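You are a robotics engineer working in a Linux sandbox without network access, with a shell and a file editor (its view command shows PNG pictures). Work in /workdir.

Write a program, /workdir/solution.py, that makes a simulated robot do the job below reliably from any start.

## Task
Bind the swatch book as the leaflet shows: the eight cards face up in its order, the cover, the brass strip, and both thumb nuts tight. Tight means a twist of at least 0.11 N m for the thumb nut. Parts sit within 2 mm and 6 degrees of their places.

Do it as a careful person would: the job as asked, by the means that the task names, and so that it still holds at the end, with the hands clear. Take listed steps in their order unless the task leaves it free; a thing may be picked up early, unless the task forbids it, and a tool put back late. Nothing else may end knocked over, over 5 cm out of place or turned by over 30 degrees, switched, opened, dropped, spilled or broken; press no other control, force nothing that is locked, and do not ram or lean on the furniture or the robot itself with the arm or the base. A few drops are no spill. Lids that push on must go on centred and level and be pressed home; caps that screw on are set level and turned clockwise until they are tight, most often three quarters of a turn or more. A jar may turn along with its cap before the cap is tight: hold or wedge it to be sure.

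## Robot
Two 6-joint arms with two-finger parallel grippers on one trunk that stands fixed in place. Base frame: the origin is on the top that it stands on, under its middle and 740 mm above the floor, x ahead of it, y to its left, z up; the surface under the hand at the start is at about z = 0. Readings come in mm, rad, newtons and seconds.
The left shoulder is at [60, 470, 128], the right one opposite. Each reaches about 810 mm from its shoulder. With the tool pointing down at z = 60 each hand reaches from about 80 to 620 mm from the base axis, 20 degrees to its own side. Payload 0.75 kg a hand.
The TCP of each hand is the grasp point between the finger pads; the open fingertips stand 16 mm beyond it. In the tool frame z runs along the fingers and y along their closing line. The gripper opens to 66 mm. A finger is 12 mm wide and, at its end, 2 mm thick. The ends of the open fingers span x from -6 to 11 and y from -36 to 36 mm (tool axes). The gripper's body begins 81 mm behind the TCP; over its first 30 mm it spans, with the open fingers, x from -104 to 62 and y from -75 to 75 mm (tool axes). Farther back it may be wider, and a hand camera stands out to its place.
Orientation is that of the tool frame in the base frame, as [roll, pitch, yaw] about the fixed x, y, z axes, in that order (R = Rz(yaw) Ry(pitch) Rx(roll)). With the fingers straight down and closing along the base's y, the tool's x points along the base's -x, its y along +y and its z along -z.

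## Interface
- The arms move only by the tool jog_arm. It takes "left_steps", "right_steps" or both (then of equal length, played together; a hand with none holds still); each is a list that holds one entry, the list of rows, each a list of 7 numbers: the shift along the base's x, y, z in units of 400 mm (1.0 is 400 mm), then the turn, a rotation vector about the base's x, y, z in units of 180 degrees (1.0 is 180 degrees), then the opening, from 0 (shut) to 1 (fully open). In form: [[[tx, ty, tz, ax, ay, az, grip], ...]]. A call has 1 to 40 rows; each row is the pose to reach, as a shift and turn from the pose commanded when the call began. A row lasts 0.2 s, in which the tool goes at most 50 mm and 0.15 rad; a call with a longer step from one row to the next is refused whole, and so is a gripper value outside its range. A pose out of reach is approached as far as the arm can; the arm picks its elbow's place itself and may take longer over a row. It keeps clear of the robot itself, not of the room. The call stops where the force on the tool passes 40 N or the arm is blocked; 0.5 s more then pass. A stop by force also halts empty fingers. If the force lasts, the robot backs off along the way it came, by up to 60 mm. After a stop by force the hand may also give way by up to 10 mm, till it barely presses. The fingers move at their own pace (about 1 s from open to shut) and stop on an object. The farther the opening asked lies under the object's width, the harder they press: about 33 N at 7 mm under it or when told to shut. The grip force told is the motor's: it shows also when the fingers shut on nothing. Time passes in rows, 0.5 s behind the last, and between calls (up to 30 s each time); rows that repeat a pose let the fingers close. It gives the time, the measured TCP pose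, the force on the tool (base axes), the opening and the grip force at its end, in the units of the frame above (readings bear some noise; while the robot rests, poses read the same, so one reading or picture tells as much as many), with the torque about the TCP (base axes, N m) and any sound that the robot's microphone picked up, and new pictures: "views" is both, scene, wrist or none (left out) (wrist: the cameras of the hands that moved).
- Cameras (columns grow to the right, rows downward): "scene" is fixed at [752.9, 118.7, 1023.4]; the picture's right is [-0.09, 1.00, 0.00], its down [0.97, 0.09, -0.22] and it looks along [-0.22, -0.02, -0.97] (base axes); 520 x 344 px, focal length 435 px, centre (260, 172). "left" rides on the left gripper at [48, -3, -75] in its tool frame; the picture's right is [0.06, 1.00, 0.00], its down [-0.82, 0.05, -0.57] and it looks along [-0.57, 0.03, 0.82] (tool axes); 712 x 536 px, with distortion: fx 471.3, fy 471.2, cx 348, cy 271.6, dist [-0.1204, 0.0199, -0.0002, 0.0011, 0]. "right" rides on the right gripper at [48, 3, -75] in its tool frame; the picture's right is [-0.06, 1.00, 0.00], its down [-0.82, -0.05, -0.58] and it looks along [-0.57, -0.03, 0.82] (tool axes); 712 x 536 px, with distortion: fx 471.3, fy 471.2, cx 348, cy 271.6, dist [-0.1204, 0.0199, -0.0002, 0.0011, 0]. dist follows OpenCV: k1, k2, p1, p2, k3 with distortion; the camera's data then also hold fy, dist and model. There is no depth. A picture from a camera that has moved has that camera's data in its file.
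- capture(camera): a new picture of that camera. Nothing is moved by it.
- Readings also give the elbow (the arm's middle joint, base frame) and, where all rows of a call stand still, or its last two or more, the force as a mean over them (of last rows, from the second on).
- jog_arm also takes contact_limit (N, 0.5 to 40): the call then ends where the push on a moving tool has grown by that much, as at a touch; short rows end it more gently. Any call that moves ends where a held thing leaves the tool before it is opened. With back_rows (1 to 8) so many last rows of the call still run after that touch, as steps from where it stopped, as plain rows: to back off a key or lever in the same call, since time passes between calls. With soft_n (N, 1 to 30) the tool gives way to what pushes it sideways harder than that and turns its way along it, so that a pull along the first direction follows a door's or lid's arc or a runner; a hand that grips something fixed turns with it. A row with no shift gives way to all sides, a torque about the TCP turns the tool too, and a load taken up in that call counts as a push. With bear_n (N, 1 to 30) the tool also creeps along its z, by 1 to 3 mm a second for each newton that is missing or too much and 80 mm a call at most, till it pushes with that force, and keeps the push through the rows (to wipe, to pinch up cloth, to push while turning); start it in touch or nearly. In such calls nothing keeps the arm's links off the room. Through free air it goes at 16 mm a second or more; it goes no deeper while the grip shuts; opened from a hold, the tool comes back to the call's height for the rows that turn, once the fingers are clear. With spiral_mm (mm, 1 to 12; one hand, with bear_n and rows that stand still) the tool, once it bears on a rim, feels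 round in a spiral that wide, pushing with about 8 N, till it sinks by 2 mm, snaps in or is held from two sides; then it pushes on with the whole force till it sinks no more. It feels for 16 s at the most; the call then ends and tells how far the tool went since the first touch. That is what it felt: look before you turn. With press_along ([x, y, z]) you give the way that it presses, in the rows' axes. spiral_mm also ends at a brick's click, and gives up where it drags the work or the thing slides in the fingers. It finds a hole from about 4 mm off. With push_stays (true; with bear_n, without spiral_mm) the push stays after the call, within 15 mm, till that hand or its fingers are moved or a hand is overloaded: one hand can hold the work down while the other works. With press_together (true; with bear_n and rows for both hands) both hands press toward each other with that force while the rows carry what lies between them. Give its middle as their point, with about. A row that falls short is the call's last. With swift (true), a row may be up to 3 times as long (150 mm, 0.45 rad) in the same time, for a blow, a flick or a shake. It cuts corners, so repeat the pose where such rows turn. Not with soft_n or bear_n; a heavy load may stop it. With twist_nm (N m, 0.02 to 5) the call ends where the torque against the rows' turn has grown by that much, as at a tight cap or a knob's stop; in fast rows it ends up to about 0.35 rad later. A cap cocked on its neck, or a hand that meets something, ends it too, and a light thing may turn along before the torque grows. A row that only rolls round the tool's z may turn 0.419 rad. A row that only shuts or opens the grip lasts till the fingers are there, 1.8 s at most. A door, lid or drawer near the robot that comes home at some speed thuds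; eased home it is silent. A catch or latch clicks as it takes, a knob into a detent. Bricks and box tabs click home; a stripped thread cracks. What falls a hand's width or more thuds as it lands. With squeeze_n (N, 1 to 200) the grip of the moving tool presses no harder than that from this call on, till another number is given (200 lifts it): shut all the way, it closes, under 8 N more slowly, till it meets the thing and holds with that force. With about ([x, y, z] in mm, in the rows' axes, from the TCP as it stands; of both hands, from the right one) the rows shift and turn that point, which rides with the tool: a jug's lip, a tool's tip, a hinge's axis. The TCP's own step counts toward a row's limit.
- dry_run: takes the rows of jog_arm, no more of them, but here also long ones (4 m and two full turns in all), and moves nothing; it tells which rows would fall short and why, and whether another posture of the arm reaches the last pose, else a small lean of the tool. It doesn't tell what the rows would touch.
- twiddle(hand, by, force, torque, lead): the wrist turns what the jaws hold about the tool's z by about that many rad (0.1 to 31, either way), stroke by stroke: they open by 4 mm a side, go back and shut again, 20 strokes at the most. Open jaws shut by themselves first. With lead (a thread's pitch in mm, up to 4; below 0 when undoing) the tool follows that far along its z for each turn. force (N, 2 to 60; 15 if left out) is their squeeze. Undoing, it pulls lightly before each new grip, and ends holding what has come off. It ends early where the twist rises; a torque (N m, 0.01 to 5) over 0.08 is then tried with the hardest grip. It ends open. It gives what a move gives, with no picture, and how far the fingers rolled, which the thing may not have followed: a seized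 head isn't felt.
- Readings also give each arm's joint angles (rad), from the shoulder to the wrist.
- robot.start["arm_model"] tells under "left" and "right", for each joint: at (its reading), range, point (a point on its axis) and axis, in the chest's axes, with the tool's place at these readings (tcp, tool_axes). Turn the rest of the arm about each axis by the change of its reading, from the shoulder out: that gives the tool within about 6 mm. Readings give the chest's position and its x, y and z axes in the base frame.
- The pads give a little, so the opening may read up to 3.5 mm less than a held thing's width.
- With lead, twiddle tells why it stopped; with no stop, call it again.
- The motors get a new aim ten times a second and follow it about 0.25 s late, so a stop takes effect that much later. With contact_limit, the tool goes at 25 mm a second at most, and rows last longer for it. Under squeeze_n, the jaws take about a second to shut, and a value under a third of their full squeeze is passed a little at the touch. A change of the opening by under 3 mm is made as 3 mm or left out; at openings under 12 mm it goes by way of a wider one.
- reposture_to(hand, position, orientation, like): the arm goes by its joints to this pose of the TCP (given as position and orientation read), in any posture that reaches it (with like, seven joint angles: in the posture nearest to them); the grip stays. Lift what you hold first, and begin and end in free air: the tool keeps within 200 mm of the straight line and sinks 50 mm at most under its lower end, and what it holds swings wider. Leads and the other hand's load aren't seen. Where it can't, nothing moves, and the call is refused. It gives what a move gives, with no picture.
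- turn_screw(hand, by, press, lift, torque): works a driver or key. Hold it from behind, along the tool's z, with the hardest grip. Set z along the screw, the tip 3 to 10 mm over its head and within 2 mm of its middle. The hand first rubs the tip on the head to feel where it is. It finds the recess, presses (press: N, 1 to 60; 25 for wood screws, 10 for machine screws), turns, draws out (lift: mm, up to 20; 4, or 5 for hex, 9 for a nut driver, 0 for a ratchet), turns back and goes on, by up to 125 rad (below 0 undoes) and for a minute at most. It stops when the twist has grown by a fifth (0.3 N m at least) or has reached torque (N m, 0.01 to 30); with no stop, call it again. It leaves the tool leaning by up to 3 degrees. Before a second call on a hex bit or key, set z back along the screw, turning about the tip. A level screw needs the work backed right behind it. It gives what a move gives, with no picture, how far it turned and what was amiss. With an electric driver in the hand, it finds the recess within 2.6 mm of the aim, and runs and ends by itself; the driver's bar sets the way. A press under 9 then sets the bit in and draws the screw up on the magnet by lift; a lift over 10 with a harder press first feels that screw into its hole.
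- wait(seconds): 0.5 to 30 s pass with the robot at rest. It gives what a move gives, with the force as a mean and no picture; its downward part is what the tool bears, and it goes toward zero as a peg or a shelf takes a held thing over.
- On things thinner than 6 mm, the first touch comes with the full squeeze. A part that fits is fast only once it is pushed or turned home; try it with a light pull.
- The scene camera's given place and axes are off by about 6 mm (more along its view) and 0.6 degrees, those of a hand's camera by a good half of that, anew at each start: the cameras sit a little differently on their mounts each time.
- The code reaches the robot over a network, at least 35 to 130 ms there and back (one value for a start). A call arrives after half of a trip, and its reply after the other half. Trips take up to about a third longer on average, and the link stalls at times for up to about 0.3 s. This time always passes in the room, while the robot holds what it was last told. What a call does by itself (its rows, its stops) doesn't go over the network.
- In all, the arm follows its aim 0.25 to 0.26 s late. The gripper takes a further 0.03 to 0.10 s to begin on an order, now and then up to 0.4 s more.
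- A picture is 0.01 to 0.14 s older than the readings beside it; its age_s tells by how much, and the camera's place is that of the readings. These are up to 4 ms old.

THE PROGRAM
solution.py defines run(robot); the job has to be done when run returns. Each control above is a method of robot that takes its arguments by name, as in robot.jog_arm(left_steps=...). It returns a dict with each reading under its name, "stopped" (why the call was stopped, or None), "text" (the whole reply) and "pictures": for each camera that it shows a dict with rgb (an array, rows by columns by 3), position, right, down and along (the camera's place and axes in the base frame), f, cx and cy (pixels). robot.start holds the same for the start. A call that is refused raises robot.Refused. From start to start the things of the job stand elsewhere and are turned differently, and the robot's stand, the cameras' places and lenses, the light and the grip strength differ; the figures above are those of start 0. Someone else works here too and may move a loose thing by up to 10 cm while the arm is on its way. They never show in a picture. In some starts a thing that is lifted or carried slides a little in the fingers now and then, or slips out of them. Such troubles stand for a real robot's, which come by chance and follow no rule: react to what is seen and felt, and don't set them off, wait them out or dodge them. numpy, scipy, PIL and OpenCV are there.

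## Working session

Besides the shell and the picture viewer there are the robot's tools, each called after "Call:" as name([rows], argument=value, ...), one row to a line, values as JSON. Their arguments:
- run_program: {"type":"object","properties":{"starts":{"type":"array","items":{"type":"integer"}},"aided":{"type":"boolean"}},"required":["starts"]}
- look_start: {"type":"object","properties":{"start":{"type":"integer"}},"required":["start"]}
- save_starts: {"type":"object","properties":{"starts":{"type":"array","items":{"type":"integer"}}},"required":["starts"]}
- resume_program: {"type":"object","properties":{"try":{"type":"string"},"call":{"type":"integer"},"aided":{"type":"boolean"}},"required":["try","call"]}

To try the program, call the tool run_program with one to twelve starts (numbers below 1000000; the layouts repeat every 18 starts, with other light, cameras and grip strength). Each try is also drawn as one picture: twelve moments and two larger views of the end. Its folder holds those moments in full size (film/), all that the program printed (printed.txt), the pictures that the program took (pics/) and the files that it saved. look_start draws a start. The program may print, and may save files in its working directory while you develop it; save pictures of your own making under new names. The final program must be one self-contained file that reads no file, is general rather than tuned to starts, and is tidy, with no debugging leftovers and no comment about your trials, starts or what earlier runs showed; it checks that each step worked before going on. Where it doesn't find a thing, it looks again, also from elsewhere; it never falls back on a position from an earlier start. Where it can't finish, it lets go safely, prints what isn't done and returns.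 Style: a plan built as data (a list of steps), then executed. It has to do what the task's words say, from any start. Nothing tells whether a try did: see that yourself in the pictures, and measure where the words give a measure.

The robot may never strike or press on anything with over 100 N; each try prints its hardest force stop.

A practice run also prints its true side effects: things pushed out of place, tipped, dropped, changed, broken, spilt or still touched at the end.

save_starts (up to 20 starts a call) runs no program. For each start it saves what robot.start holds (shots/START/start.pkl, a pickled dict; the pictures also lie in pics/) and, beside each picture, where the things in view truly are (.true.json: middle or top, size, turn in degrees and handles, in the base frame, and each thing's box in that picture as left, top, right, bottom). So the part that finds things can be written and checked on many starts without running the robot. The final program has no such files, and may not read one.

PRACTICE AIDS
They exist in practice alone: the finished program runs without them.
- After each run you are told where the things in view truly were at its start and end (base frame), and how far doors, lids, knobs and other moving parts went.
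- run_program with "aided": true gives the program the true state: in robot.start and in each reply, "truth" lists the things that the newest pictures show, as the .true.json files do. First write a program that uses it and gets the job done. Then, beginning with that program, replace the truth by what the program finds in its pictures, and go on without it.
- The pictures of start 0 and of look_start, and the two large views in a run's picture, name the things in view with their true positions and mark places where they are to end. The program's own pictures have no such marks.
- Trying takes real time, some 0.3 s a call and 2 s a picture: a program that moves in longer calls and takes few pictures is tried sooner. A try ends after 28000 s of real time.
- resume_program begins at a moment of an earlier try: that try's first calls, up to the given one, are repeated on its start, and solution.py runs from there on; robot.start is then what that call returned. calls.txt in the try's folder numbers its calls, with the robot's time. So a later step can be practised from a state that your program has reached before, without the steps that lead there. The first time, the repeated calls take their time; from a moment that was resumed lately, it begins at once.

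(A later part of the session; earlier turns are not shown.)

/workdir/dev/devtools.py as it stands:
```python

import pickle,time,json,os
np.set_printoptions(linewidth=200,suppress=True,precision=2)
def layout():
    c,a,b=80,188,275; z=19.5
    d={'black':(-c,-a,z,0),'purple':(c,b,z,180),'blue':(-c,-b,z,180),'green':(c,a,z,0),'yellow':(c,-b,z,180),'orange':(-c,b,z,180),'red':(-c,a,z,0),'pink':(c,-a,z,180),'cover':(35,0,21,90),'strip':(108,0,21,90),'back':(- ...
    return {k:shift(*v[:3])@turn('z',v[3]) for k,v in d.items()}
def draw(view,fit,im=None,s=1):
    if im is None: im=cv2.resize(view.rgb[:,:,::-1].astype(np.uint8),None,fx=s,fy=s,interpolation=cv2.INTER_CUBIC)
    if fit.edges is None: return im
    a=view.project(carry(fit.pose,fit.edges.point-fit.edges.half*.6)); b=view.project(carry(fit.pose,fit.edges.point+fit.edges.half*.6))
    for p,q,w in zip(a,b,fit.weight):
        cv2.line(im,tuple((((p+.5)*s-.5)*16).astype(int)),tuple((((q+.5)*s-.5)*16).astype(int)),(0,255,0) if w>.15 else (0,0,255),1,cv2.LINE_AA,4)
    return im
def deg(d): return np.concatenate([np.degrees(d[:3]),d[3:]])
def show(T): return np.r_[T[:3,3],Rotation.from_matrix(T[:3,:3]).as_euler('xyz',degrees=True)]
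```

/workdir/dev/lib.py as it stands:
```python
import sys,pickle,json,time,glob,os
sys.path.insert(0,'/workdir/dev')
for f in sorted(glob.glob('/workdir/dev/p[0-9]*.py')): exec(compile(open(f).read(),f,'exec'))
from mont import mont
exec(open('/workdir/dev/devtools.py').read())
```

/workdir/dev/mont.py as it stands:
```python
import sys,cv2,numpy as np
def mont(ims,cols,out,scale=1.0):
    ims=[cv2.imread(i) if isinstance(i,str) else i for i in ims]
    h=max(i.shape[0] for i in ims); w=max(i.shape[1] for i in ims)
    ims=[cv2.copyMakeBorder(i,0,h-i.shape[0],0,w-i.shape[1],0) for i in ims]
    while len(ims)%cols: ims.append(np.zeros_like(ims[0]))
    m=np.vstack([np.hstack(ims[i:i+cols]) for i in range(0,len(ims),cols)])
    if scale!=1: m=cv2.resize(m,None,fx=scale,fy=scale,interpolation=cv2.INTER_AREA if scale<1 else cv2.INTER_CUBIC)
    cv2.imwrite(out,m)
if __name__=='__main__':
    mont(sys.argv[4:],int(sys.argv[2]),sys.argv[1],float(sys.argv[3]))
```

```bash
cd /workdir/dev && ls -la && wc -l p*.py x1.py devtools.py lib.py && cat p1_math.py p2_vision.py
```

```text
total 352
drwxr-xr-x 3 agent agent   4096 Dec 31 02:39 .
drwxr-xr-x 7 agent agent   4096 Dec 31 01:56 ..
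-rw-r--r-- 1 agent agent   1105 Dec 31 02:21 devtools.py
-rw-r--r-- 1 agent agent    390 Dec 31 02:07 f.pkl
-rw-r--r-- 1 agent agent   1139 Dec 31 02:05 g.pkl
-rw-r--r-- 1 agent agent    984 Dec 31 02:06 g2.pkl
-rw-r--r-- 1 agent agent   1791 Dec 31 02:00 geo.py
-rw-r--r-- 1 agent agent    232 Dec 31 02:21 lib.py
-rw-r--r-- 1 agent agent    641 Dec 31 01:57 mont.py
drwxr-xr-x 2 agent agent   4096 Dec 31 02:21 old
-rw-r--r-- 1 agent agent   2164 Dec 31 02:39 p1_math.py
-rw-r--r-- 1 agent agent  12693 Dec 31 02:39 p2_vision.py
-rw-r--r-- 1 agent agent   5761 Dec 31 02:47 p3_model.py
-rw-r--r-- 1 agent agent   2711 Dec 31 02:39 p4_kin.py
-rw-r--r-- 1 agent agent   7894 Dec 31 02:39 p5_arm.py
-rw-r--r-- 1 agent agent   7695 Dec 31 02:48 p6_survey.py
-rw-r--r-- 1 agent agent   1998 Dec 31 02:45 t_survey.py
-rw-r--r-- 1 agent agent 244207 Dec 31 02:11 true.pkl
-rw-r--r-- 1 agent agent   4418 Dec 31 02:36 x1.py
-rw-r--r-- 1 agent agent    991 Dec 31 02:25 x2.py
-rw-r--r-- 1 agent agent   1170 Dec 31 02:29 x3.py
-rw-r--r-- 1 agent agent   1461 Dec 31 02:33 x4.py
   77 p1_math.py
  249 p2_vision.py
  114 p3_model.py
   59 p4_kin.py
  165 p5_arm.py
  153 p6_survey.py
   70 x1.py
   16 devtools.py
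    5 lib.py
  908 total
import math
from dataclasses import dataclass

import cv2
import numpy as np
from numpy.linalg import inv as inverse
from scipy.optimize import linear_sum_assignment
from scipy.spatial.transform import Rotation


# ---------------------------------------------------------------------------
# Rigid transforms (4 x 4, millimetres)
# ---------------------------------------------------------------------------

def frame(rotation=None, origin=(0, 0, 0)):
    pose = np.eye(4)
    if rotation is not None:
        pose[:3, :3] = rotation
    pose[:3, 3] = origin
    return pose


def framed(axes, origin):
    """The pose with these three axes, squared up."""
    return frame(Rotation.from_matrix(np.array(axes, float).T).as_matrix(), origin)


def shift(x=0.0, y=0.0, z=0.0):
    return frame(origin=(x, y, z))


def turn(axis, degrees):
    return frame(Rotation.from_euler(axis, degrees, degrees=True).as_matrix())


def twist(step):
    """The pose made of a rotation vector and a shift."""
    return frame(Rotation.from_rotvec(step[:3]).as_matrix(), step[3:])


def untwist(pose):
    return np.concatenate([Rotation.from_matrix(pose[:3, :3]).as_rotvec(), pose[:3, 3]])


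def carry(pose, points):
    return np.asarray(points, float) @ pose[:3, :3].T + pose[:3, 3]


def gap(pose, goal):
    """Turn and shift from pose to goal, in the axes that both are given in."""
    spin = Rotation.from_matrix(goal[:3, :3] @ pose[:3, :3].T).as_rotvec()
    return np.concatenate([spin, goal[:3, 3] - pose[:3, 3]])


def displaced(pose, step):
    return frame(Rotation.from_rotvec(step[:3]).as_matrix() @ pose[:3, :3], pose[:3, 3] + step[3:])


def heading(pose):
    return math.degrees(math.atan2(pose[1, 0], pose[0, 0]))


def tilt(pose):
    return math.degrees(math.acos(np.clip(pose[2, 2], -1, 1)))


def spread(degrees, millimetres):
    """Standard deviations of a pose: three angles, then three lengths."""
    return np.concatenate([np.radians(np.broadcast_to(degrees, 3)), np.broadcast_to(millimetres, 3)])


def ramp(value, low, high):
    return np.clip((value - low) / (high - low), 0.0, 1.0)


def norm(vector):
    return float(np.linalg.norm(vector))


# ---------------------------------------------------------------------------
# Pictures, and fitting edge models to them
# ---------------------------------------------------------------------------

class View:
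    """One picture with its lens and its camera's pose."""

    def __init__(self, picture):
        self.rgb = cv2.GaussianBlur(np.asarray(picture["rgb"], np.float32), (0, 0), 0.6)
        self.size = np.array(self.rgb.shape[1::-1])
        self.focal = np.array([picture["f"], picture.get("fy", picture["f"])], float)
        self.centre = np.array([picture["cx"], picture["cy"]], float) - 0.5
        self.distortion = np.asarray(picture.get("dist", np.zeros(5)), float)
        self.pose = framed([picture["right"], picture["down"], picture["along"]], picture["position"])
        self.blocked = np.zeros(self.rgb.shape[:2], np.uint8)

    def project(self, points):
        """Pixels of points given in the camera's frame."""
        depth = np.maximum(points[..., 2], 1.0)
        x, y = np.clip(points[..., 0] / depth, -3, 3), np.clip(points[..., 1] / depth, -3, 3)
        k1, k2, p1, p2, k3 = self.distortion
        r2 = x * x + y * y
        radial = 1 + r2 * (k1 + r2 * (k2 + r2 * k3))
        u = x * radial + 2 * p1 * x * y + p2 * (r2 + 2 * x * x)
        v = y * radial + p1 * (r2 + 2 * y * y) + 2 * p2 * x * y
        return np.stack([u, v], -1) * self.focal + self.centre

    def pixels(self, points):
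        """Pixels of points given in the frame that the camera's pose is given in."""
        return self.project(carry(inverse(self.pose), points))

    def colours(self, pixels):
        flat = pixels.reshape(len(pixels), -1, 2).astype(np.float32)
        found = cv2.remap(self.rgb, flat[..., 0], flat[..., 1], cv2.INTER_LINEAR, borderMode=cv2.BORDER_REPLICATE)
        return found.reshape(*pixels.shape[:-1], 3)

    def shows(self, pixels, border=5):
        inside = np.all((pixels >= border) & (pixels <= self.size - 1 - border), -1)
        index = np.clip(np.rint(pixels), 0, self.size - 1).astype(int)
        return inside & (self.blocked[index[..., 1], index[..., 0]] == 0)


@dataclass
class Edges:
    """Short pieces of edge: where they are, and what colour step is expected across them."""
    point: np.ndarray
    half: np.ndarray        # half of the piece, along the edge
    out: np.ndarray         # across the edge, from the inner colour to the outer
    contrast: np.ndarray    # log of inner over outer colour
    kind: np.ndarray
    depth: np.ndarray       # height of the side face under the edge

    def __add__(self, other):
        return Edges(*(np.concatenate(pair) for pair in zip(vars(self).values(), vars(other).values())))

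    def __getitem__(self, chosen):
        return Edges(*(field[chosen] for field in vars(self).values()))

    def __len__(self):
        return len(self.point)

    def at(self, pose):
        axes = pose[:3, :3].T
        return Edges(carry(pose, self.point), self.half @ axes, self.out @ axes, self.contrast, self.kind, self.depth)


# A step between known colours; a rim that shows against anything; a thin bright line;
# the rim of a block, of use only where its side is hidden; the rim of a hole.
STEP, RIM, LINE, BLOCK, HOLE = range(5)


def contrast_of(inner, outer):
    return np.log(np.asarray(inner, float) + 10) - np.log(np.asarray(outer, float) + 10)


def path(corners, contrast=(0, 0, 0), kind=STEP, depth=0.0, piece=6.0, margin=1.0, up=(0, 0, 1)):
    """Edges along a polyline that has the inner colour on its left, seen from above."""
    corners = np.asarray(corners, float)
    points, halves, outs = [], [], []
    for start, end in zip(corners, corners[1:]):
        length = norm(end - start)
        along = (end - start) / length
        count = max(1, round((length - 2 * margin) / piece))
        size = (length - 2 * margin) / count
        points += [start + along * (margin + size * (i + 0.5)) for i in range(count)]
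        halves += [along * size * 0.45] * count
        outs += [np.cross(along, up)] * count
    count = len(points)
    return Edges(np.array(points), np.array(halves), np.array(outs), np.tile(np.asarray(contrast, float), (count, 1)),
                 np.full(count, kind), np.full(count, float(depth)))


def rectangle(xs, ys, z, contrast, **style):
    (x0, x1), (y0, y1) = sorted(xs), sorted(ys)
    return path([(x0, y0, z), (x1, y0, z), (x1, y1, z), (x0, y1, z), (x0, y0, z)], contrast, **style)


def circle(x, y, z, radius, contrast, count=12, **style):
    angles = np.linspace(0, 2 * math.pi, count + 1)
    reach = radius / math.cos(math.pi / count) ** 0.67
    corners = np.column_stack([x + reach * np.cos(angles), y + reach * np.sin(angles), np.full(count + 1, z)])
    return path(corners, contrast, piece=99.0, margin=0.0, **style)


def behind_boxes(points, eye, boxes):
    """Which points are hidden from the eye by boxes, each given as (pose of its middle, half sizes)."""
    hidden = np.zeros(len(points), bool)
    for pose, half in boxes:
        back = inverse(pose)
        start = carry(back, eye)
        ray = carry(back, points) - start
        ray[np.abs(ray) < 1e-9] = 1e-9
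        first, second = (-np.asarray(half) - start) / ray, (np.asarray(half) - start) / ray
        enter, leave = np.minimum(first, second).max(1), np.maximum(first, second).min(1)
        hidden |= (enter < leave) & (leave > 0) & ((1 - enter) * np.linalg.norm(ray, axis=1) > 1.5)
    return hidden


def visible_edges(view, edges, pose, boxes):
    """The pieces that the camera sees when the model has this pose in the camera's frame."""
    eye = inverse(pose)[:3, 3]
    facing = np.sum(edges.out * (eye - edges.point), 1) > 0
    edges = edges[~(facing & (edges.kind == BLOCK)) & ~(~facing & (edges.kind == HOLE))]
    facing = np.sum(edges.out * (eye - edges.point), 1) > 0
    edges.point = edges.point - np.outer(edges.depth * facing, (0, 0, 1))
    seen = np.ones(len(edges), bool)
    for end in (edges.point - edges.half, edges.point + edges.half):
        local = carry(pose, end)
        seen &= (local[:, 2] > 15) & view.shows(view.project(local))
        seen &= ~behind_boxes(end, eye, boxes)
    return edges[seen]


def edge_evidence(view, edges, pose, reach):
    """Searches across each piece. Gives its pixel, its normal, and per pixel of offset a score and a fine offset."""
    pixel = view.project(carry(pose, edges.point))
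    along = view.project(carry(pose, edges.point + edges.half)) - pixel
    normal = np.column_stack([along[:, 1], -along[:, 0]])
    normal /= np.maximum(np.linalg.norm(normal, axis=1, keepdims=True), 1e-9)
    outward = view.project(carry(pose, edges.point + edges.out)) - pixel
    normal *= np.where(np.sum(normal * outward, 1) < 0, -1, 1)[:, None]

    pad = 6
    offsets = np.arange(-reach - pad, reach + pad + 1)
    across = pixel[:, None] + offsets[None, :, None] * normal[:, None]
    profile = view.colours(across[:, :, None] + np.linspace(-1, 1, 7)[:, None] * along[:, None, None]).mean(2)

    def near(by):
        return profile[:, pad - 1 + by:profile.shape[1] - pad + 1 + by]

    inner, outer = (near(-2) + near(-3)) / 2, (near(2) + near(3)) / 2
    step = np.log(inner + 10) - np.log(outer + 10)
    step -= 0.4 * step.mean(2, keepdims=True)
    wanted = edges.contrast - 0.4 * edges.contrast.mean(1, keepdims=True)
    size, wanted_size = np.linalg.norm(step, axis=2), np.linalg.norm(wanted, axis=1)[:, None]
    likeness = np.sum(step * wanted[:, None], 2) / np.maximum(size * wanted_size, 1e-6)
    score = ramp(likeness, 0.45, 0.8) * ramp(size, 0.05, np.clip(0.3 * wanted_size, 0.12, 0.3))
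    score = np.where((edges.kind == RIM)[:, None], np.maximum(score, 0.5 * ramp(size, 0.08, 0.3)), score)
    strength = np.linalg.norm(near(-1) - near(1), axis=2)

    lines = edges.kind == LINE
    if lines.any():
        left, right = (near(-4) + near(-5))[lines] / 2, (near(4) + near(5))[lines] / 2
        level = (left + right).mean(2) / 2 + 10
        ridge = ((near(-1) + 2 * near(0) + near(1))[lines].mean(2) / 4 + 10) / level - 1
        even = np.abs(left - right).max(2) / level
        teal = np.log((left + right)[..., 1] + 20) - np.log((left + right)[..., 0] + 20)
        score[lines] = (0.6 * ramp(ridge - even / 3, 0.008, 0.028) * ramp(ridge, 0.25, 0.15)
                        * ramp(even, 0.16, 0.08) * ramp(teal, 0.05, 0.11))
        strength[lines] = ridge

    before, middle, after = strength[:, :-2], strength[:, 1:-1], strength[:, 2:]
    peak = (middle > before) & (middle >= after)
    fine = np.clip(0.5 * (before - after) / np.minimum(before - 2 * middle + after, -1e-9), -0.5, 0.5)
    score = score[:, 1:-1] * peak * view.shows(across[:, pad:-pad], 3)
    return pixel, normal, score, offsets[pad:-pad] + fine


def sensitivity(view, points, normal, pose, pivot):
    """Pixels that each piece moves across itself per unit of turn and shift in the pivot's frame."""
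    local = carry(inverse(pivot) @ pose, points)
    base = view.project(carry(pivot, local))
    units = [1e-4] * 3 + [1e-2] * 3
    moved = [view.project(carry(pivot @ twist(np.eye(6)[i] * units[i]), local)) for i in range(6)]
    return np.column_stack([np.sum((moved[i] - base) * normal, 1) / units[i] for i in range(6)])


def best_step(score, slopes, sigma, reach, offset):
    """The small motion that lays most pieces on edges: a random search that narrows."""
    chance = np.random.default_rng(1)
    rows = np.arange(len(score))[None] * (score.shape[1] + 2)
    pixels = np.sqrt(np.mean((slopes * sigma) ** 2, 0))
    blur = max(2.0, reach / 9)
    steps = chance.normal(size=(4000, 6)) * sigma * chance.uniform(0.2, 1.3, (4000, 1))
    while True:
        kernel = np.exp(-0.5 * (np.arange(-round(2.5 * blur), round(2.5 * blur) + 1) / blur) ** 2)
        wide = cv2.filter2D(score.astype(np.float32), -1, kernel[None].astype(np.float32), borderType=cv2.BORDER_CONSTANT)
        wide = np.minimum(wide, score.max(1, keepdims=True))
        wide = np.pad(wide - wide.mean(1, keepdims=True), ((0, 0), (1, 1))).astype(np.float32).ravel()
        index = np.clip(np.rint(steps @ slopes.T) + reach + 1, 0, 2 * reach + 2).astype(np.int32)
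        merit = wide[index + rows].sum(1) - 0.3 * np.sum(((steps + offset) / sigma) ** 2, 1)
        best = steps[np.argsort(-merit)[:60]]
        if blur < 1.6:
            return best[0]
        scatter = np.minimum(0.5 * sigma, 0.7 * blur / np.maximum(pixels, 1e-9) * sigma)
        information = slopes.T @ slopes / len(slopes) / (0.6 * blur) ** 2 + np.diag(1 / (0.4 * sigma) ** 2)
        loose = chance.normal(size=(720, 6)) @ inverse(np.linalg.cholesky(information))
        tight = chance.normal(size=(720, 6)) * scatter
        steps = np.concatenate([best, np.tile(best, (12, 1)) + loose, np.tile(best, (12, 1)) + tight])
        blur *= 0.75


@dataclass
class Fit:
    pose: np.ndarray        # of the model, in the camera's frame
    covariance: np.ndarray  # of turn and shift in the pivot's frame
    found: float            # pieces that lie on an edge
    share: float            # their share of the pieces in view
    edges: Edges = None
    weight: np.ndarray = None


def fit_edges(view, edges, guess, pivot, sigma, boxes=(), reach=40):
    """Lays a model on the picture. The guess is off by about sigma, in the pivot's frame (both in the camera's)."""
    pose, covariance = guess, np.diag(sigma ** 2)
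    searches = [size for size in (reach, reach // 2) if size > 8]
    for size in searches + [6, 4, 3, 3]:
        seen = visible_edges(view, edges, pose, boxes)
        if len(seen) < 6:
            return Fit(guess, np.diag(sigma ** 2), 0.0, 0.0)
        _, normal, score, offsets = edge_evidence(view, seen, pose, size)
        slopes = sensitivity(view, seen.point, normal, pose, pivot)
        moved = untwist(inverse(pivot) @ pose @ inverse(guess) @ pivot)
        if size in searches:
            step = best_step(score, slopes, sigma, size, moved)
        else:
            choice = np.argmax(score * np.exp(-0.5 * (offsets / (0.6 * size)) ** 2), 1)
            rows = np.arange(len(seen))
            miss, trust = offsets[rows, choice], score[rows, choice]
            step = np.zeros(6)
            for limit in (1.2 * size, 0.8 * size, 0.6 * size):
                weight = trust * np.clip(1 - ((miss - slopes @ step) / limit) ** 2, 0, 1) ** 2
                covariance = inverse((slopes.T * weight) @ slopes + np.diag(1 / sigma ** 2))
                step = covariance @ ((slopes.T * weight) @ miss - moved / sigma ** 2)
        pose = pivot @ twist(step) @ inverse(pivot) @ pose
    found = float(np.sum(weight > 0.15))
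    return Fit(pose, covariance, found, found / len(seen), seen, weight)
```

```bash
cd /workdir/dev && cat p3_model.py p4_kin.py
```

```text
# ---------------------------------------------------------------------------
# The kit. The board's frame lies on the table under its middle, x across it
# from the jig to the rails. A part's frame lies in the middle of its upper
# face; on a plate x runs along it and y toward its holes.
# ---------------------------------------------------------------------------

MAT, WOOD, TABLE, WHITE, DARK = (79, 99, 104), (180, 152, 115), (143, 116, 93), (240, 242, 248), (25, 30, 32)
BROWN, BRASS, RUBBER = (116, 94, 83), (139, 117, 47), (45, 47, 55)
CARD_COLOURS = {"black": (56, 63, 73), "purple": (118, 79, 207), "blue": (68, 106, 242), "green": (55, 164, 100),
                "yellow": (252, 233, 70), "orange": (249, 153, 72), "red": (214, 72, 76), "pink": (250, 153, 214)}
LEAFLET_ORDER = ["black", "purple", "blue", "green", "yellow", "orange", "red", "pink", "cover", "strip"]

MAT_HALF, MAT_Z, REST_Z = (150.86, 315.9), 9.45, 17.0
JIG = shift(-75, 0, REST_Z) @ turn("z", 90)
HOLE_X, HOLE_Y, POST_HEIGHT = 40.0, 18.0, 38.0
LEAFLET_SIZE, LEAFLET_SLOPE = (297.0, 420.0), 63.2
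LABEL, SWATCH, TITLE = ((-58.2, 58.2), (-21.2, 5.2)), ((22.2, 53.3), (-16.9, 0.75)), ((-40.2, 40.2), (-20.2, 2.1))


def board_model():
    """The edges that are fixed to the board, and the boxes that stand on it."""
    wood = contrast_of(WOOD, MAT)
    edges = rectangle((-MAT_HALF[0], MAT_HALF[0]), (-MAT_HALF[1], MAT_HALF[1]), MAT_Z - 0.3, -wood, piece=10.0)
    for x in np.arange(-138.78, 148, 20):
        edges += path([(x, -312, MAT_Z), (x, 312, MAT_Z)], kind=LINE, piece=12.0)
    for y in np.arange(-303.84, 313, 20):
        edges += path([(-147, y, MAT_Z), (147, y, MAT_Z)], kind=LINE, piece=12.0)
    boxes = []
    for side in (-1, 1):
        for end in (-1, 1):
            corner = [(29.5, 45.1), (38.9, 45.1), (38.9, 77.0), (8.2, 77.0), (8.2, 67.5)]
            corner = [(JIG[0, 3] + side * x, end * y, 14.8) for x, y in corner][::side * end]
            edges += path(corner, wood, kind=BLOCK, piece=4.0, margin=1.5)
            boxes.append((shift(JIG[0, 3] + side * 34, end * 61, 12), (5, 16, 3)))
            boxes.append((shift(JIG[0, 3] + side * 23.5, end * 72, 12), (15.5, 5, 3)))
        edges += rectangle((3.5, 124.7), (side * 21.1, side * 28.9), REST_Z, wood, kind=BLOCK, piece=5.0, margin=1.5)
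        boxes.append((shift(64, side * 25, 13), (61, 4, 4)))
    return edges, boxes


@dataclass(eq=False)
class Part:
    name: str
    size: tuple
    colour: tuple
    edges: Edges
    pose: np.ndarray = None     # on the board, where it was last seen
    fitted: bool = False

    def box(self, pose=None):
        return (self.pose if pose is None else pose) @ shift(z=-self.size[2] / 2), np.array(self.size) / 2


def plate(name):
    colour = CARD_COLOURS.get(name, BRASS if name == "strip" else BROWN)
    size = {"back": (134, 58, 8.0), "cover": (130, 54, 4.0), "strip": (130, 16, 4.0)}.get(name, (130, 54, 2.5))
    edges = rectangle((-size[0] / 2, size[0] / 2), (-size[1] / 2, size[1] / 2), 0, contrast_of(colour, MAT),
                      kind=RIM, depth=size[2], piece=5.0)
    printed = contrast_of(WHITE, colour)
    if name == "cover":
        edges += rectangle(*TITLE, 0, printed, piece=4.0)
    if name in CARD_COLOURS:
        edges += rectangle(*LABEL, 0, printed, piece=4.0) + rectangle(*SWATCH, 0, -printed, piece=4.0, margin=3.0)
    if name not in ("black", "back"):
        for x in (-HOLE_X, HOLE_X):
            edges += circle(x, 0 if name == "strip" else HOLE_Y, 0, 3.2, contrast_of(DARK, colour), kind=HOLE)
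    return Part(name, size, colour, edges)


def thumb_nut(name):
    edges = circle(0, 0, 0, 10.0, contrast_of(BRASS, MAT), count=28, kind=RIM, depth=13.0)
    return Part(name, (20, 20, 13.0), BRASS, edges + circle(0, 0, 0, 2.6, contrast_of(DARK, BRASS), count=10))


# ---------------------------------------------------------------------------
# The hand, in the tool's frame
# ---------------------------------------------------------------------------

FULL_OPENING = 66.0
TIP_CORNERS = np.array([(7.2, 0, 16.25), (-1.9, 0, 16.25)])
MOUNTS = {"left": twist(np.r_[np.radians([-28.072, -26.445, 83.608]), 47.986, -2.845, -74.185]),
          "right": twist(np.r_[np.radians([-26.834, -28.531, 90.198]), 48.028, 2.871, -74.510])}


def on_finger(points, side, width):
    """Points given outward from a pad, on the finger of that side."""
    return (np.asarray(points, float) + (0, width / 2, 0)) * (1, side, 1)


def finger_edges(width):
    lines = [(TIP_CORNERS, (0.12, 0.88), 6, (0, -1, 0)),
             ([TIP_CORNERS[1], (-20.17, 5.09, -33.6)], (0.03, 1.05), 24, (0, -1, 0)),
             ([(8.07, 1.81, 16.25), (15.95, 19.52, -23.6)], (0.03, 0.8), 16, (1, 0, 0))]
    pieces = []
    for side in (-1, 1):
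        for ends, (first, last), count, out in lines:
            start, end = on_finger(ends, side, width)
            places = np.linspace(first, last, 2 * count + 1)[1::2]
            rows = [(end - start) * (last - first) / count * 0.45, np.multiply(out, (1, side, 1)),
                    contrast_of(RUBBER, (100, 110, 115))]
            pieces.append(Edges(start + np.outer(places, end - start), *(np.tile(row, (count, 1)) for row in rows),
                                np.full(count, RIM), np.zeros(count)))
    return sum(pieces[1:], pieces[0])


def finger_mask(view, mount, width):
    hull = [(8, 0, 16.5), (-2, 0, 16.5), (-22, 5, -36), (-22, 40, -50), (16, 19.5, -23.6), (20, 60, -40), (8.5, 2, 16.5)]
    mask = np.zeros_like(view.blocked)
    for side in (-1, 1):
        pixels = view.project(carry(inverse(mount), on_finger(hull, side, width)))
        cv2.fillConvexPoly(mask, cv2.convexHull(pixels.astype(np.int32)), 1)
    return cv2.dilate(mask, np.ones((7, 7), np.uint8))


# ---------------------------------------------------------------------------
# Arms
# ---------------------------------------------------------------------------

JOINTS = [0, 1, 3, 4, 5, 6]
DOWN = turn("y", 180)


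class Chain:
    """The kinematics of one arm, in the base frame."""

    def __init__(self, model, chest):
        self.home = np.array(model["at"], float)[JOINTS]
        self.limits = np.array(model["range"], float)[JOINTS]
        self.points = carry(chest, np.array(model["point"], float)[JOINTS])
        axes = np.array(model["axis"], float)[JOINTS] @ chest[:3, :3].T
        self.axes = axes / np.linalg.norm(axes, axis=1, keepdims=True)
        self.tool = chest @ framed(model["tool_axes"], model["tcp"])

    def links(self, joints):
        """The tool's pose, and each joint's axis and point."""
        pose, axes, points = np.eye(4), [], []
        spins = Rotation.from_rotvec(self.axes * (joints - self.home)[:, None]).as_matrix()
        for axis, point, spin in zip(self.axes, self.points, spins):
            axes.append(pose[:3, :3] @ axis)
            points.append(carry(pose, point))
            pose = pose @ frame(spin, point - spin @ point)
        return pose @ self.tool, np.array(axes), np.array(points)

    def forward(self, joints):
        return self.links(joints)[0]

    def jacobian(self, joints):
        pose, axes, points = self.links(joints)
        return pose, np.vstack([axes.T, np.cross(axes, pose[:3, 3] - points).T])

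    def rough(self, goal):
        """A posture with the elbow up and the hand down that faces the goal."""
        joints = np.array([0.0, 0.3, 1.0, 0.0, 1.7, 0.0])
        _, axes, points = self.links(joints)
        now, wanted = points[4] - points[1], carry(goal, (0, 0, -200)) - points[1]
        joints[0] = np.angle(complex(*wanted[:2]) / complex(*now[:2])) * np.sign(axes[0][2])
        pose, axes, _ = self.links(joints)
        joints[5] = np.angle(complex(*goal[:2, 1]) / complex(*pose[:2, 1])) * np.sign(axes[5][2])
        return joints

    def solve(self, goal, near):
        """Joint angles for a pose, starting from the given ones; None where it is out of reach."""
        joints, scale = np.array(near, float), np.array([200.0] * 3 + [1.0] * 3)
        for _ in range(60):
            pose, jacobian = self.jacobian(joints)
            miss, jacobian = gap(pose, goal) * scale, jacobian * scale[:, None]
            if norm(miss) < 0.005:
                return joints
            step = np.linalg.solve(jacobian.T @ jacobian + np.eye(6) * min(norm(miss), 20.0) ** 2, jacobian.T @ miss)
            joints = np.clip(joints + step * min(1.0, 0.4 / max(norm(step), 1e-9)), *self.limits.T)
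        return None
```

```bash
cd /workdir/dev && cat p5_arm.py p6_survey.py
```

```text
class Setback(Exception):
    """A step did not work; it may be tried again."""


class Arm:
    """One arm in the board's frame. It learns from its camera by how much its readings are off."""

    # Doubts about where the arm stands, about the zeros of its joints, and about where its fingers sit.
    PRIOR = np.concatenate([spread(1.0, 10), np.radians([2, 3, 3, 4, 4, 4]), spread(0.5, 1.0)])
    SLACK = np.array([4.5, 11.0, 6.0, 3.0, 2.0, 3.0]) * 1e-3

    def __init__(self, robot, hand, board):
        start = robot.start
        self.robot, self.hand, self.board = robot, hand, board
        chest = framed(start["chest axes"], start["chest position"])
        self.chain = Chain(start["arm_model"][hand], chest)
        self.errors, self.covariance, self.sightings = np.zeros(18), np.diag(self.PRIOR ** 2), []
        self.mount, self.opening, self.lag = MOUNTS[hand], FULL_OPENING, np.zeros(6)
        self.held, self.grip = None, None
        self.note(start)

    def note(self, reply):
        spin = Rotation.from_euler("xyz", reply[f"{self.hand}_orientation"]).as_matrix()
        coarse = np.array(reply[f"{self.hand}_joint angles"], float)[JOINTS]
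        fine = self.chain.solve(frame(spin, reply[f"{self.hand}_position"]), coarse)
        self.joints = fine if fine is not None and norm(fine - coarse) < 0.03 else coarse
        self.width = float(reply[f"{self.hand}_width"])
        return reply

    # Where the hand truly is

    @property
    def stand(self):
        shoulder = shift(*self.chain.points[1])
        return inverse(self.board) @ shoulder @ twist(self.errors[:6]) @ inverse(shoulder)

    @property
    def pose(self):
        return self.pose_at(self.joints)

    def pose_at(self, joints):
        return self.stand @ self.chain.forward(joints + self.errors[6:12]) @ twist(self.errors[12:])

    def joints_for(self, pose, near=None):
        goal = inverse(self.stand) @ pose @ inverse(twist(self.errors[12:]))
        near = self.chain.rough(goal) if near is None else near + self.errors[6:12]
        joints = self.chain.solve(goal, near)
        return None if joints is None else joints - self.errors[6:12]

    def slopes(self, joints):
        """How each of the errors moves the hand, in its own frame."""
        pose, jacobian = self.chain.jacobian(joints + self.errors[6:12])
        standing = np.eye(6)
        standing[3:, :3] = np.cross(np.eye(3), pose[:3, 3] - self.chain.points[1]).T
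        return np.hstack([np.kron(np.eye(2), pose[:3, :3].T) @ np.hstack([standing, jacobian]), np.eye(6)])

    def doubt(self):
        slopes = self.slopes(self.joints)
        return np.sqrt(np.diag(slopes @ self.covariance @ slopes.T))

    def learn(self, pose=None, covariance=None):
        """Fits the errors to the sightings of the hand; those from postures like the present one count most."""
        if pose is not None:
            self.sightings.append((self.joints, pose, covariance))
        for _ in range(6):
            information, pull = np.diag(self.PRIOR ** -2), -self.errors / self.PRIOR ** 2
            for joints, seen, noise in self.sightings:
                apart = norm((joints - self.joints) * (1, 1, 1, 0.5, 0.5, 0.25))
                weight = inverse(noise + np.diag(spread(0.08 + 0.5 * apart, 0.2 + 3 * apart) ** 2))
                miss, slopes = untwist(inverse(self.pose_at(joints)) @ seen), self.slopes(joints)
                weight = weight / (1 + miss @ weight @ miss / 12)
                information, pull = information + slopes.T @ weight @ slopes, pull + slopes.T @ weight @ miss
            self.covariance = inverse(information)
            step = self.covariance @ pull
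            self.errors = self.errors + step
            if norm(step / self.PRIOR) < 0.01:
                break

    def view(self, picture=None):
        view = View(picture or self.robot.capture(camera=self.hand)["pictures"][self.hand])
        view.blocked = finger_mask(view, self.mount, self.width)
        view.pose = self.pose @ self.mount
        return view

    # Motion

    def jog(self, steps, **options):
        rows = [[*map(float, step[3:] / 400), *map(float, step[:3] / math.pi), self.opening / FULL_OPENING] for step in steps]
        reply = self.note(self.robot.jog_arm(**{f"{self.hand}_steps": [rows]}, **options))
        if reply["stopped"]:
            self.lag = np.zeros(6)
            raise Setback(f"the {self.hand} arm was stopped: {reply['stopped']}")
        return reply

    def follow(self, postures, pace):
        """Moves through the postures at about pace mm a row. A joint that turns round first takes up its slack."""
        lag, last = self.lag, self.joints
        aims = [last + lag]
        for joints in postures:
            lead = np.clip(3 * (joints - last) + lag, -self.SLACK, self.SLACK) - lag
            lead = np.where(lead * (joints - last) > 0, lead, 0.0)
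            if norm(lead) > 3e-3:
                aims.append(last + lag + lead)
            lag = lag + lead
            span = np.abs(joints - last) @ (600, 600, 450, 250, 250, 250)
            aims += list(np.linspace(last, joints, 1 + max(1, math.ceil(span / pace)))[1:] + lag)
            last = joints
        poses = [self.chain.forward(aim) for aim in aims]
        for first in range(0, len(poses) - 1, 16):
            self.jog([gap(poses[first], pose) for pose in poses[first + 1:first + 17]])
        self.lag = lag

    def line(self, goal, pace=6.0):
        """Moves the hand straight to a pose."""
        start, postures = self.pose, [self.joints]
        whole = gap(start, goal)
        count = max(1, math.ceil(norm(whole[3:]) / 25), math.ceil(norm(whole[:3]) / 0.2))
        for share in np.arange(1, count + 1) / count:
            postures.append(self.reach(displaced(start, whole * share), postures[-1]))
        self.follow(postures[1:], pace)

    def reach(self, pose, near):
        joints = self.joints_for(pose, near)
        if joints is None:
            raise Setback(f"the {self.hand} arm cannot reach that far")
        return joints

    def carriage(self):
        """How the three big joints shift the wrist: as the readings count it, and truly."""
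        ways = []
        for joints in (self.joints, self.joints + self.errors[6:12]):
            _, axes, points = self.chain.links(joints)
            ways.append(np.cross(axes[:3], points[4] - points[:3]).T)
        return ways[0], self.stand[:3, :3] @ ways[1]

    def nudge(self, by):
        """Shifts the hand a little without turning a big joint round, which its slack would swallow."""
        read, true = self.carriage()
        turns = np.linalg.solve(true, by)
        turns = np.where(turns * self.lag[:3] < 0, 0.0, turns)
        step, count = np.r_[0, 0, 0, read @ turns], math.ceil(norm(by) / 1.5 + 0.01)
        self.jog([step * (row + 1) / count for row in range(count)])

    def come_down(self, goal, within):
        """Comes to a pose from above and aslant, so that each big joint arrives from one side only."""
        joints = self.reach(goal, self.joints)
        sinking = np.sign(self.reach(shift(z=-5) @ goal, joints) - joints)
        sinking[0] = 1.0 if joints[0] > self.joints[0] else -1.0
        _, axes, points = self.chain.links(joints + self.errors[6:12])
        ways = self.stand[:3, :3] @ np.cross(axes[:3], points[4] - points[:3]).T
        lead_in = -ways @ (sinking[:3] * (0.006, 0.010, 0.012))
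        self.line(shift(*2.2 * lead_in) @ goal)
        self.line(shift(*lead_in) @ goal, 3.0)
        self.lag[:3] = sinking[:3] * self.SLACK[:3]
        for _ in range(7):
            miss = goal[:3, 3] - self.pose[:3, 3]
            if norm(miss * (1, 1, 0.4)) < within or miss[2] > 1.5:
                break
            self.nudge(0.6 * miss)

    def set_opening(self, opening, **options):
        self.opening = float(opening)
        return self.jog([np.zeros(6)] * 3, **options)


# ---------------------------------------------------------------------------
# Finding things in the scene camera's picture
# ---------------------------------------------------------------------------

PALETTE = [MAT, WOOD, TABLE, WHITE, BROWN, *CARD_COLOURS.values()]
SURROUNDINGS = (260, 440)


def grid(half_x, half_y, step, z=0.0):
    """Points of a level plane, rows along x and columns along y, symmetric about the origin."""
    x, y = np.meshgrid(*(step * np.arange(-(half // step), half // step + 1) for half in (half_x, half_y)), indexing="ij")
    return np.stack([x, y, np.full(x.shape, z)], -1).astype(float)


def inside(points, xs, ys):
    return (points[..., 0] > xs[0]) & (points[..., 0] < xs[1]) & (points[..., 1] > ys[0]) & (points[..., 1] < ys[1])


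def within(points, half, margin=0.0):
    return np.all(np.abs(points[..., :2]) < np.add(half[:2], margin), -1)


def covered(points, boxes, margin):
    return np.any([within(carry(inverse(pose), points), half, margin) for pose, half in boxes], 0)


def yellowness(colours):
    return np.log(colours + 10) @ (0.5, 0.5, -1.0)


def best_place(points, maps, masks_of, angles):
    """Slides and turns masks over maps of these points. Gives the best product of the maps' scores, and its pose."""
    step, best = points[1, 0, 0] - points[0, 0, 0], (-np.inf, None)
    for angle in angles:
        scores = 1.0
        for image, masks in zip(maps, masks_of(turn("z", -angle), step)):
            kernel = sum(weight * mask / mask.sum() for weight, mask in masks)
            scores = scores * cv2.filter2D(image.astype(np.float32), -1, kernel, borderType=cv2.BORDER_CONSTANT).clip(0)
        top = np.unravel_index(np.argmax(scores), scores.shape)
        if scores[top] > best[0]:
            best = float(scores[top]), shift(*points[top]) @ turn("z", angle)
    return best


def find_board(view):
    """The board's pose in the base frame, or None. Leaves the camera's pose in the board's frame."""
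    def masks_of(back, step):
        local = carry(back, grid(440, 440, step))
        mat = within(local, MAT_HALF)
        return [[(1.0, mat), (-0.5, within(local, np.add(MAT_HALF, (20, 90))) & ~mat)]]

    points = grid(450, 750, 6, MAT_Z) + (450, 0, 0)
    colours = np.log(view.colours(view.pixels(points)) + 10)
    _, place = best_place(points, [ramp(colours[..., 1] - colours[..., 0], -0.05, 0.2)], masks_of, range(-45, 46, 3))
    edges, boxes = board_model()
    edges = edges[edges.kind != LINE] + plate("back").edges.at(JIG)
    guesses = [inverse(view.pose) @ place @ shift(z=-MAT_Z) @ turn("z", flip) for flip in (0, 180)]
    fit = max((fit_edges(view, edges, guess, guess, spread((0.5, 0.5, 2), (8, 8, 10)), boxes, 16) for guess in guesses),
              key=lambda fit: fit.found)
    if fit.share < 0.4:
        return None
    board, view.pose = view.pose @ fit.pose, inverse(fit.pose)
    return shift(*board[:2, 3]) @ turn("z", heading(board))


def light_on_mat(view):
    """How much brighter than usual the picture shows the mat, colour by colour."""
    pixels = view.pixels(grid(*MAT_HALF, 8, MAT_Z))
    colours = view.colours(pixels)[view.shows(pixels)]
    logs = np.log(colours + 10) - np.log(np.add(MAT, 10))
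    like = (np.ptp(logs, axis=1) < 0.2) & (np.abs(logs.mean(1)) < 0.55)
    return np.median(colours[like], 0) / MAT if like.sum() > 8 else np.ones(3)


def likeness(colours, light):
    """For each colour of the palette, how much these colours look like it rather than like the others."""
    seen = np.log(colours[..., None, :] / light + 10)
    known = np.log(np.minimum(PALETTE, 255 / light) + 10)
    lighter = seen.mean(-1) - known.mean(-1)
    seen, known = seen - seen.mean(-1, keepdims=True), known - known.mean(-1, keepdims=True)
    strength = np.clip(np.sum(seen * known, -1) / (np.sum(known ** 2, -1) + 1e-6), 0.75, 1.3)
    odds = np.exp(-np.sum((seen - strength[..., None] * known) ** 2, -1) / 0.008 - lighter ** 2 / 0.08)
    return dict(zip(PALETTE, np.moveaxis(odds / (odds.sum(-1, keepdims=True) + 1e-7), -1, 0)))


def find_plate(view, part, boxes):
    """The pose of a plate that lies face up and clear of the boxes, or None."""
    half = np.array(part.size) / 2

    def masks_of(back, step):
        local = carry(back, grid(84, 84, step))
        face, ring = within(local, half), within(local, half, 9) & ~within(local, half)
        if part.name == "strip":
            return [[(1.0, face), (-1.0, ring)]]
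        label = inside(local, *TITLE) if part.name == "cover" else inside(local, *LABEL) & ~inside(local, *SWATCH)
        return [[(1.0, face & ~label), (-0.3, ring)], [(1.0, label), (-0.5, face & ~label), (-0.5, ring)]]

    def maps(points):
        pixels = view.pixels(points)
        colours, free = view.colours(pixels), view.shows(pixels, 0) & ~covered(points, boxes, 2)
        if part.name == "strip":
            return [ramp(yellowness(colours / light), 0.45, 0.75) * free]
        paleness = ramp((colours / light).min(-1), min(part.colour), min(WHITE))
        return [likeness(colours, light)[part.colour] * free, ramp(paleness, 0.15, 0.7)]

    light, z = light_on_mat(view), REST_Z + part.size[2]
    points = grid(*SURROUNDINGS, 5, z)
    _, place = best_place(points, maps(points), masks_of, range(0, 360, 10))
    points = grid(90, 90, 2) + place[:3, 3]
    score, place = best_place(points, maps(points), masks_of, heading(place) + np.arange(-8, 9, 2))
    return score,(place if score > 0.15 else None)


def find_nuts(view, boxes):
    """Poses of small brass things that lie clear of the boxes, the likeliest first."""
    step = 1.5
    points = grid(*SURROUNDINGS, step, MAT_Z + 9)
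    yellow = cv2.GaussianBlur(yellowness(view.colours(view.pixels(points))), (0, 0), 4 / step)
    around = [np.roll(yellow, np.rint(19 / step * np.array([math.cos(angle), math.sin(angle)])).astype(int), (0, 1))
              for angle in np.arange(12) * math.pi / 6]
    scores = (yellow - np.percentile(around, 80, axis=0)) * view.shows(view.pixels(points), 10) * ~covered(points, boxes, 4)
    scores[~within(points, SURROUNDINGS, -20)] = 0
    places = []
    while scores.max() > 0.15 and len(places) < 6:
        top = points[np.unravel_index(np.argmax(scores), scores.shape)]
        places.append((scores.max(),shift(*top[:2], MAT_Z + 13)))
        scores[np.linalg.norm(points - top, axis=-1) < 18] = 0
    return places


def find_leaflet(view):
    """The pose of the middle of the leaflet's lower edge, with y along that edge and x down the sheet, or None."""
    across, up, side = np.arange(-200, 201, 20.0), np.arange(-120, -10, 10.0), LEAFLET_SIZE[1] / 2
    paper = [(-8, y, 0) for y in across] + [(x, way * (side - 5), 0) for x in up for way in (-1, 1)]
    beside = [(8, y, 0) for y in across] + [(x, way * (side + 8), 0) for x in up for way in (-1, 1)]
    colours = np.log(view.rgb + 10)
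    cool = colours[..., 2] - colours[..., 0]
    cool = ramp(cool, *np.percentile(cool, (15, 85))).astype(np.float32)
    offsets, best = grid(90, 300, 4).reshape(-1, 1, 3) + (-220, 0, 0), (0.2, None)
    for yaw in range(-15, 16, 3):
        slope = turn("z", yaw) @ turn("y", LEAFLET_SLOPE)
        pixels = view.pixels(carry(slope, paper + beside) + offsets).astype(np.float32)
        seen = cv2.remap(cool, pixels[..., 0], pixels[..., 1], cv2.INTER_LINEAR, borderMode=cv2.BORDER_REPLICATE)
        scores = np.mean(seen[:, :len(paper)] - seen[:, len(paper):], 1)
        if scores.max() > best[0]:
            best = scores.max(), shift(*offsets[np.argmax(scores), 0]) @ slope
    return best


def block_out(view, points):
    cv2.fillConvexPoly(view.blocked, cv2.convexHull(view.pixels(points).astype(np.int32)), 1)
```

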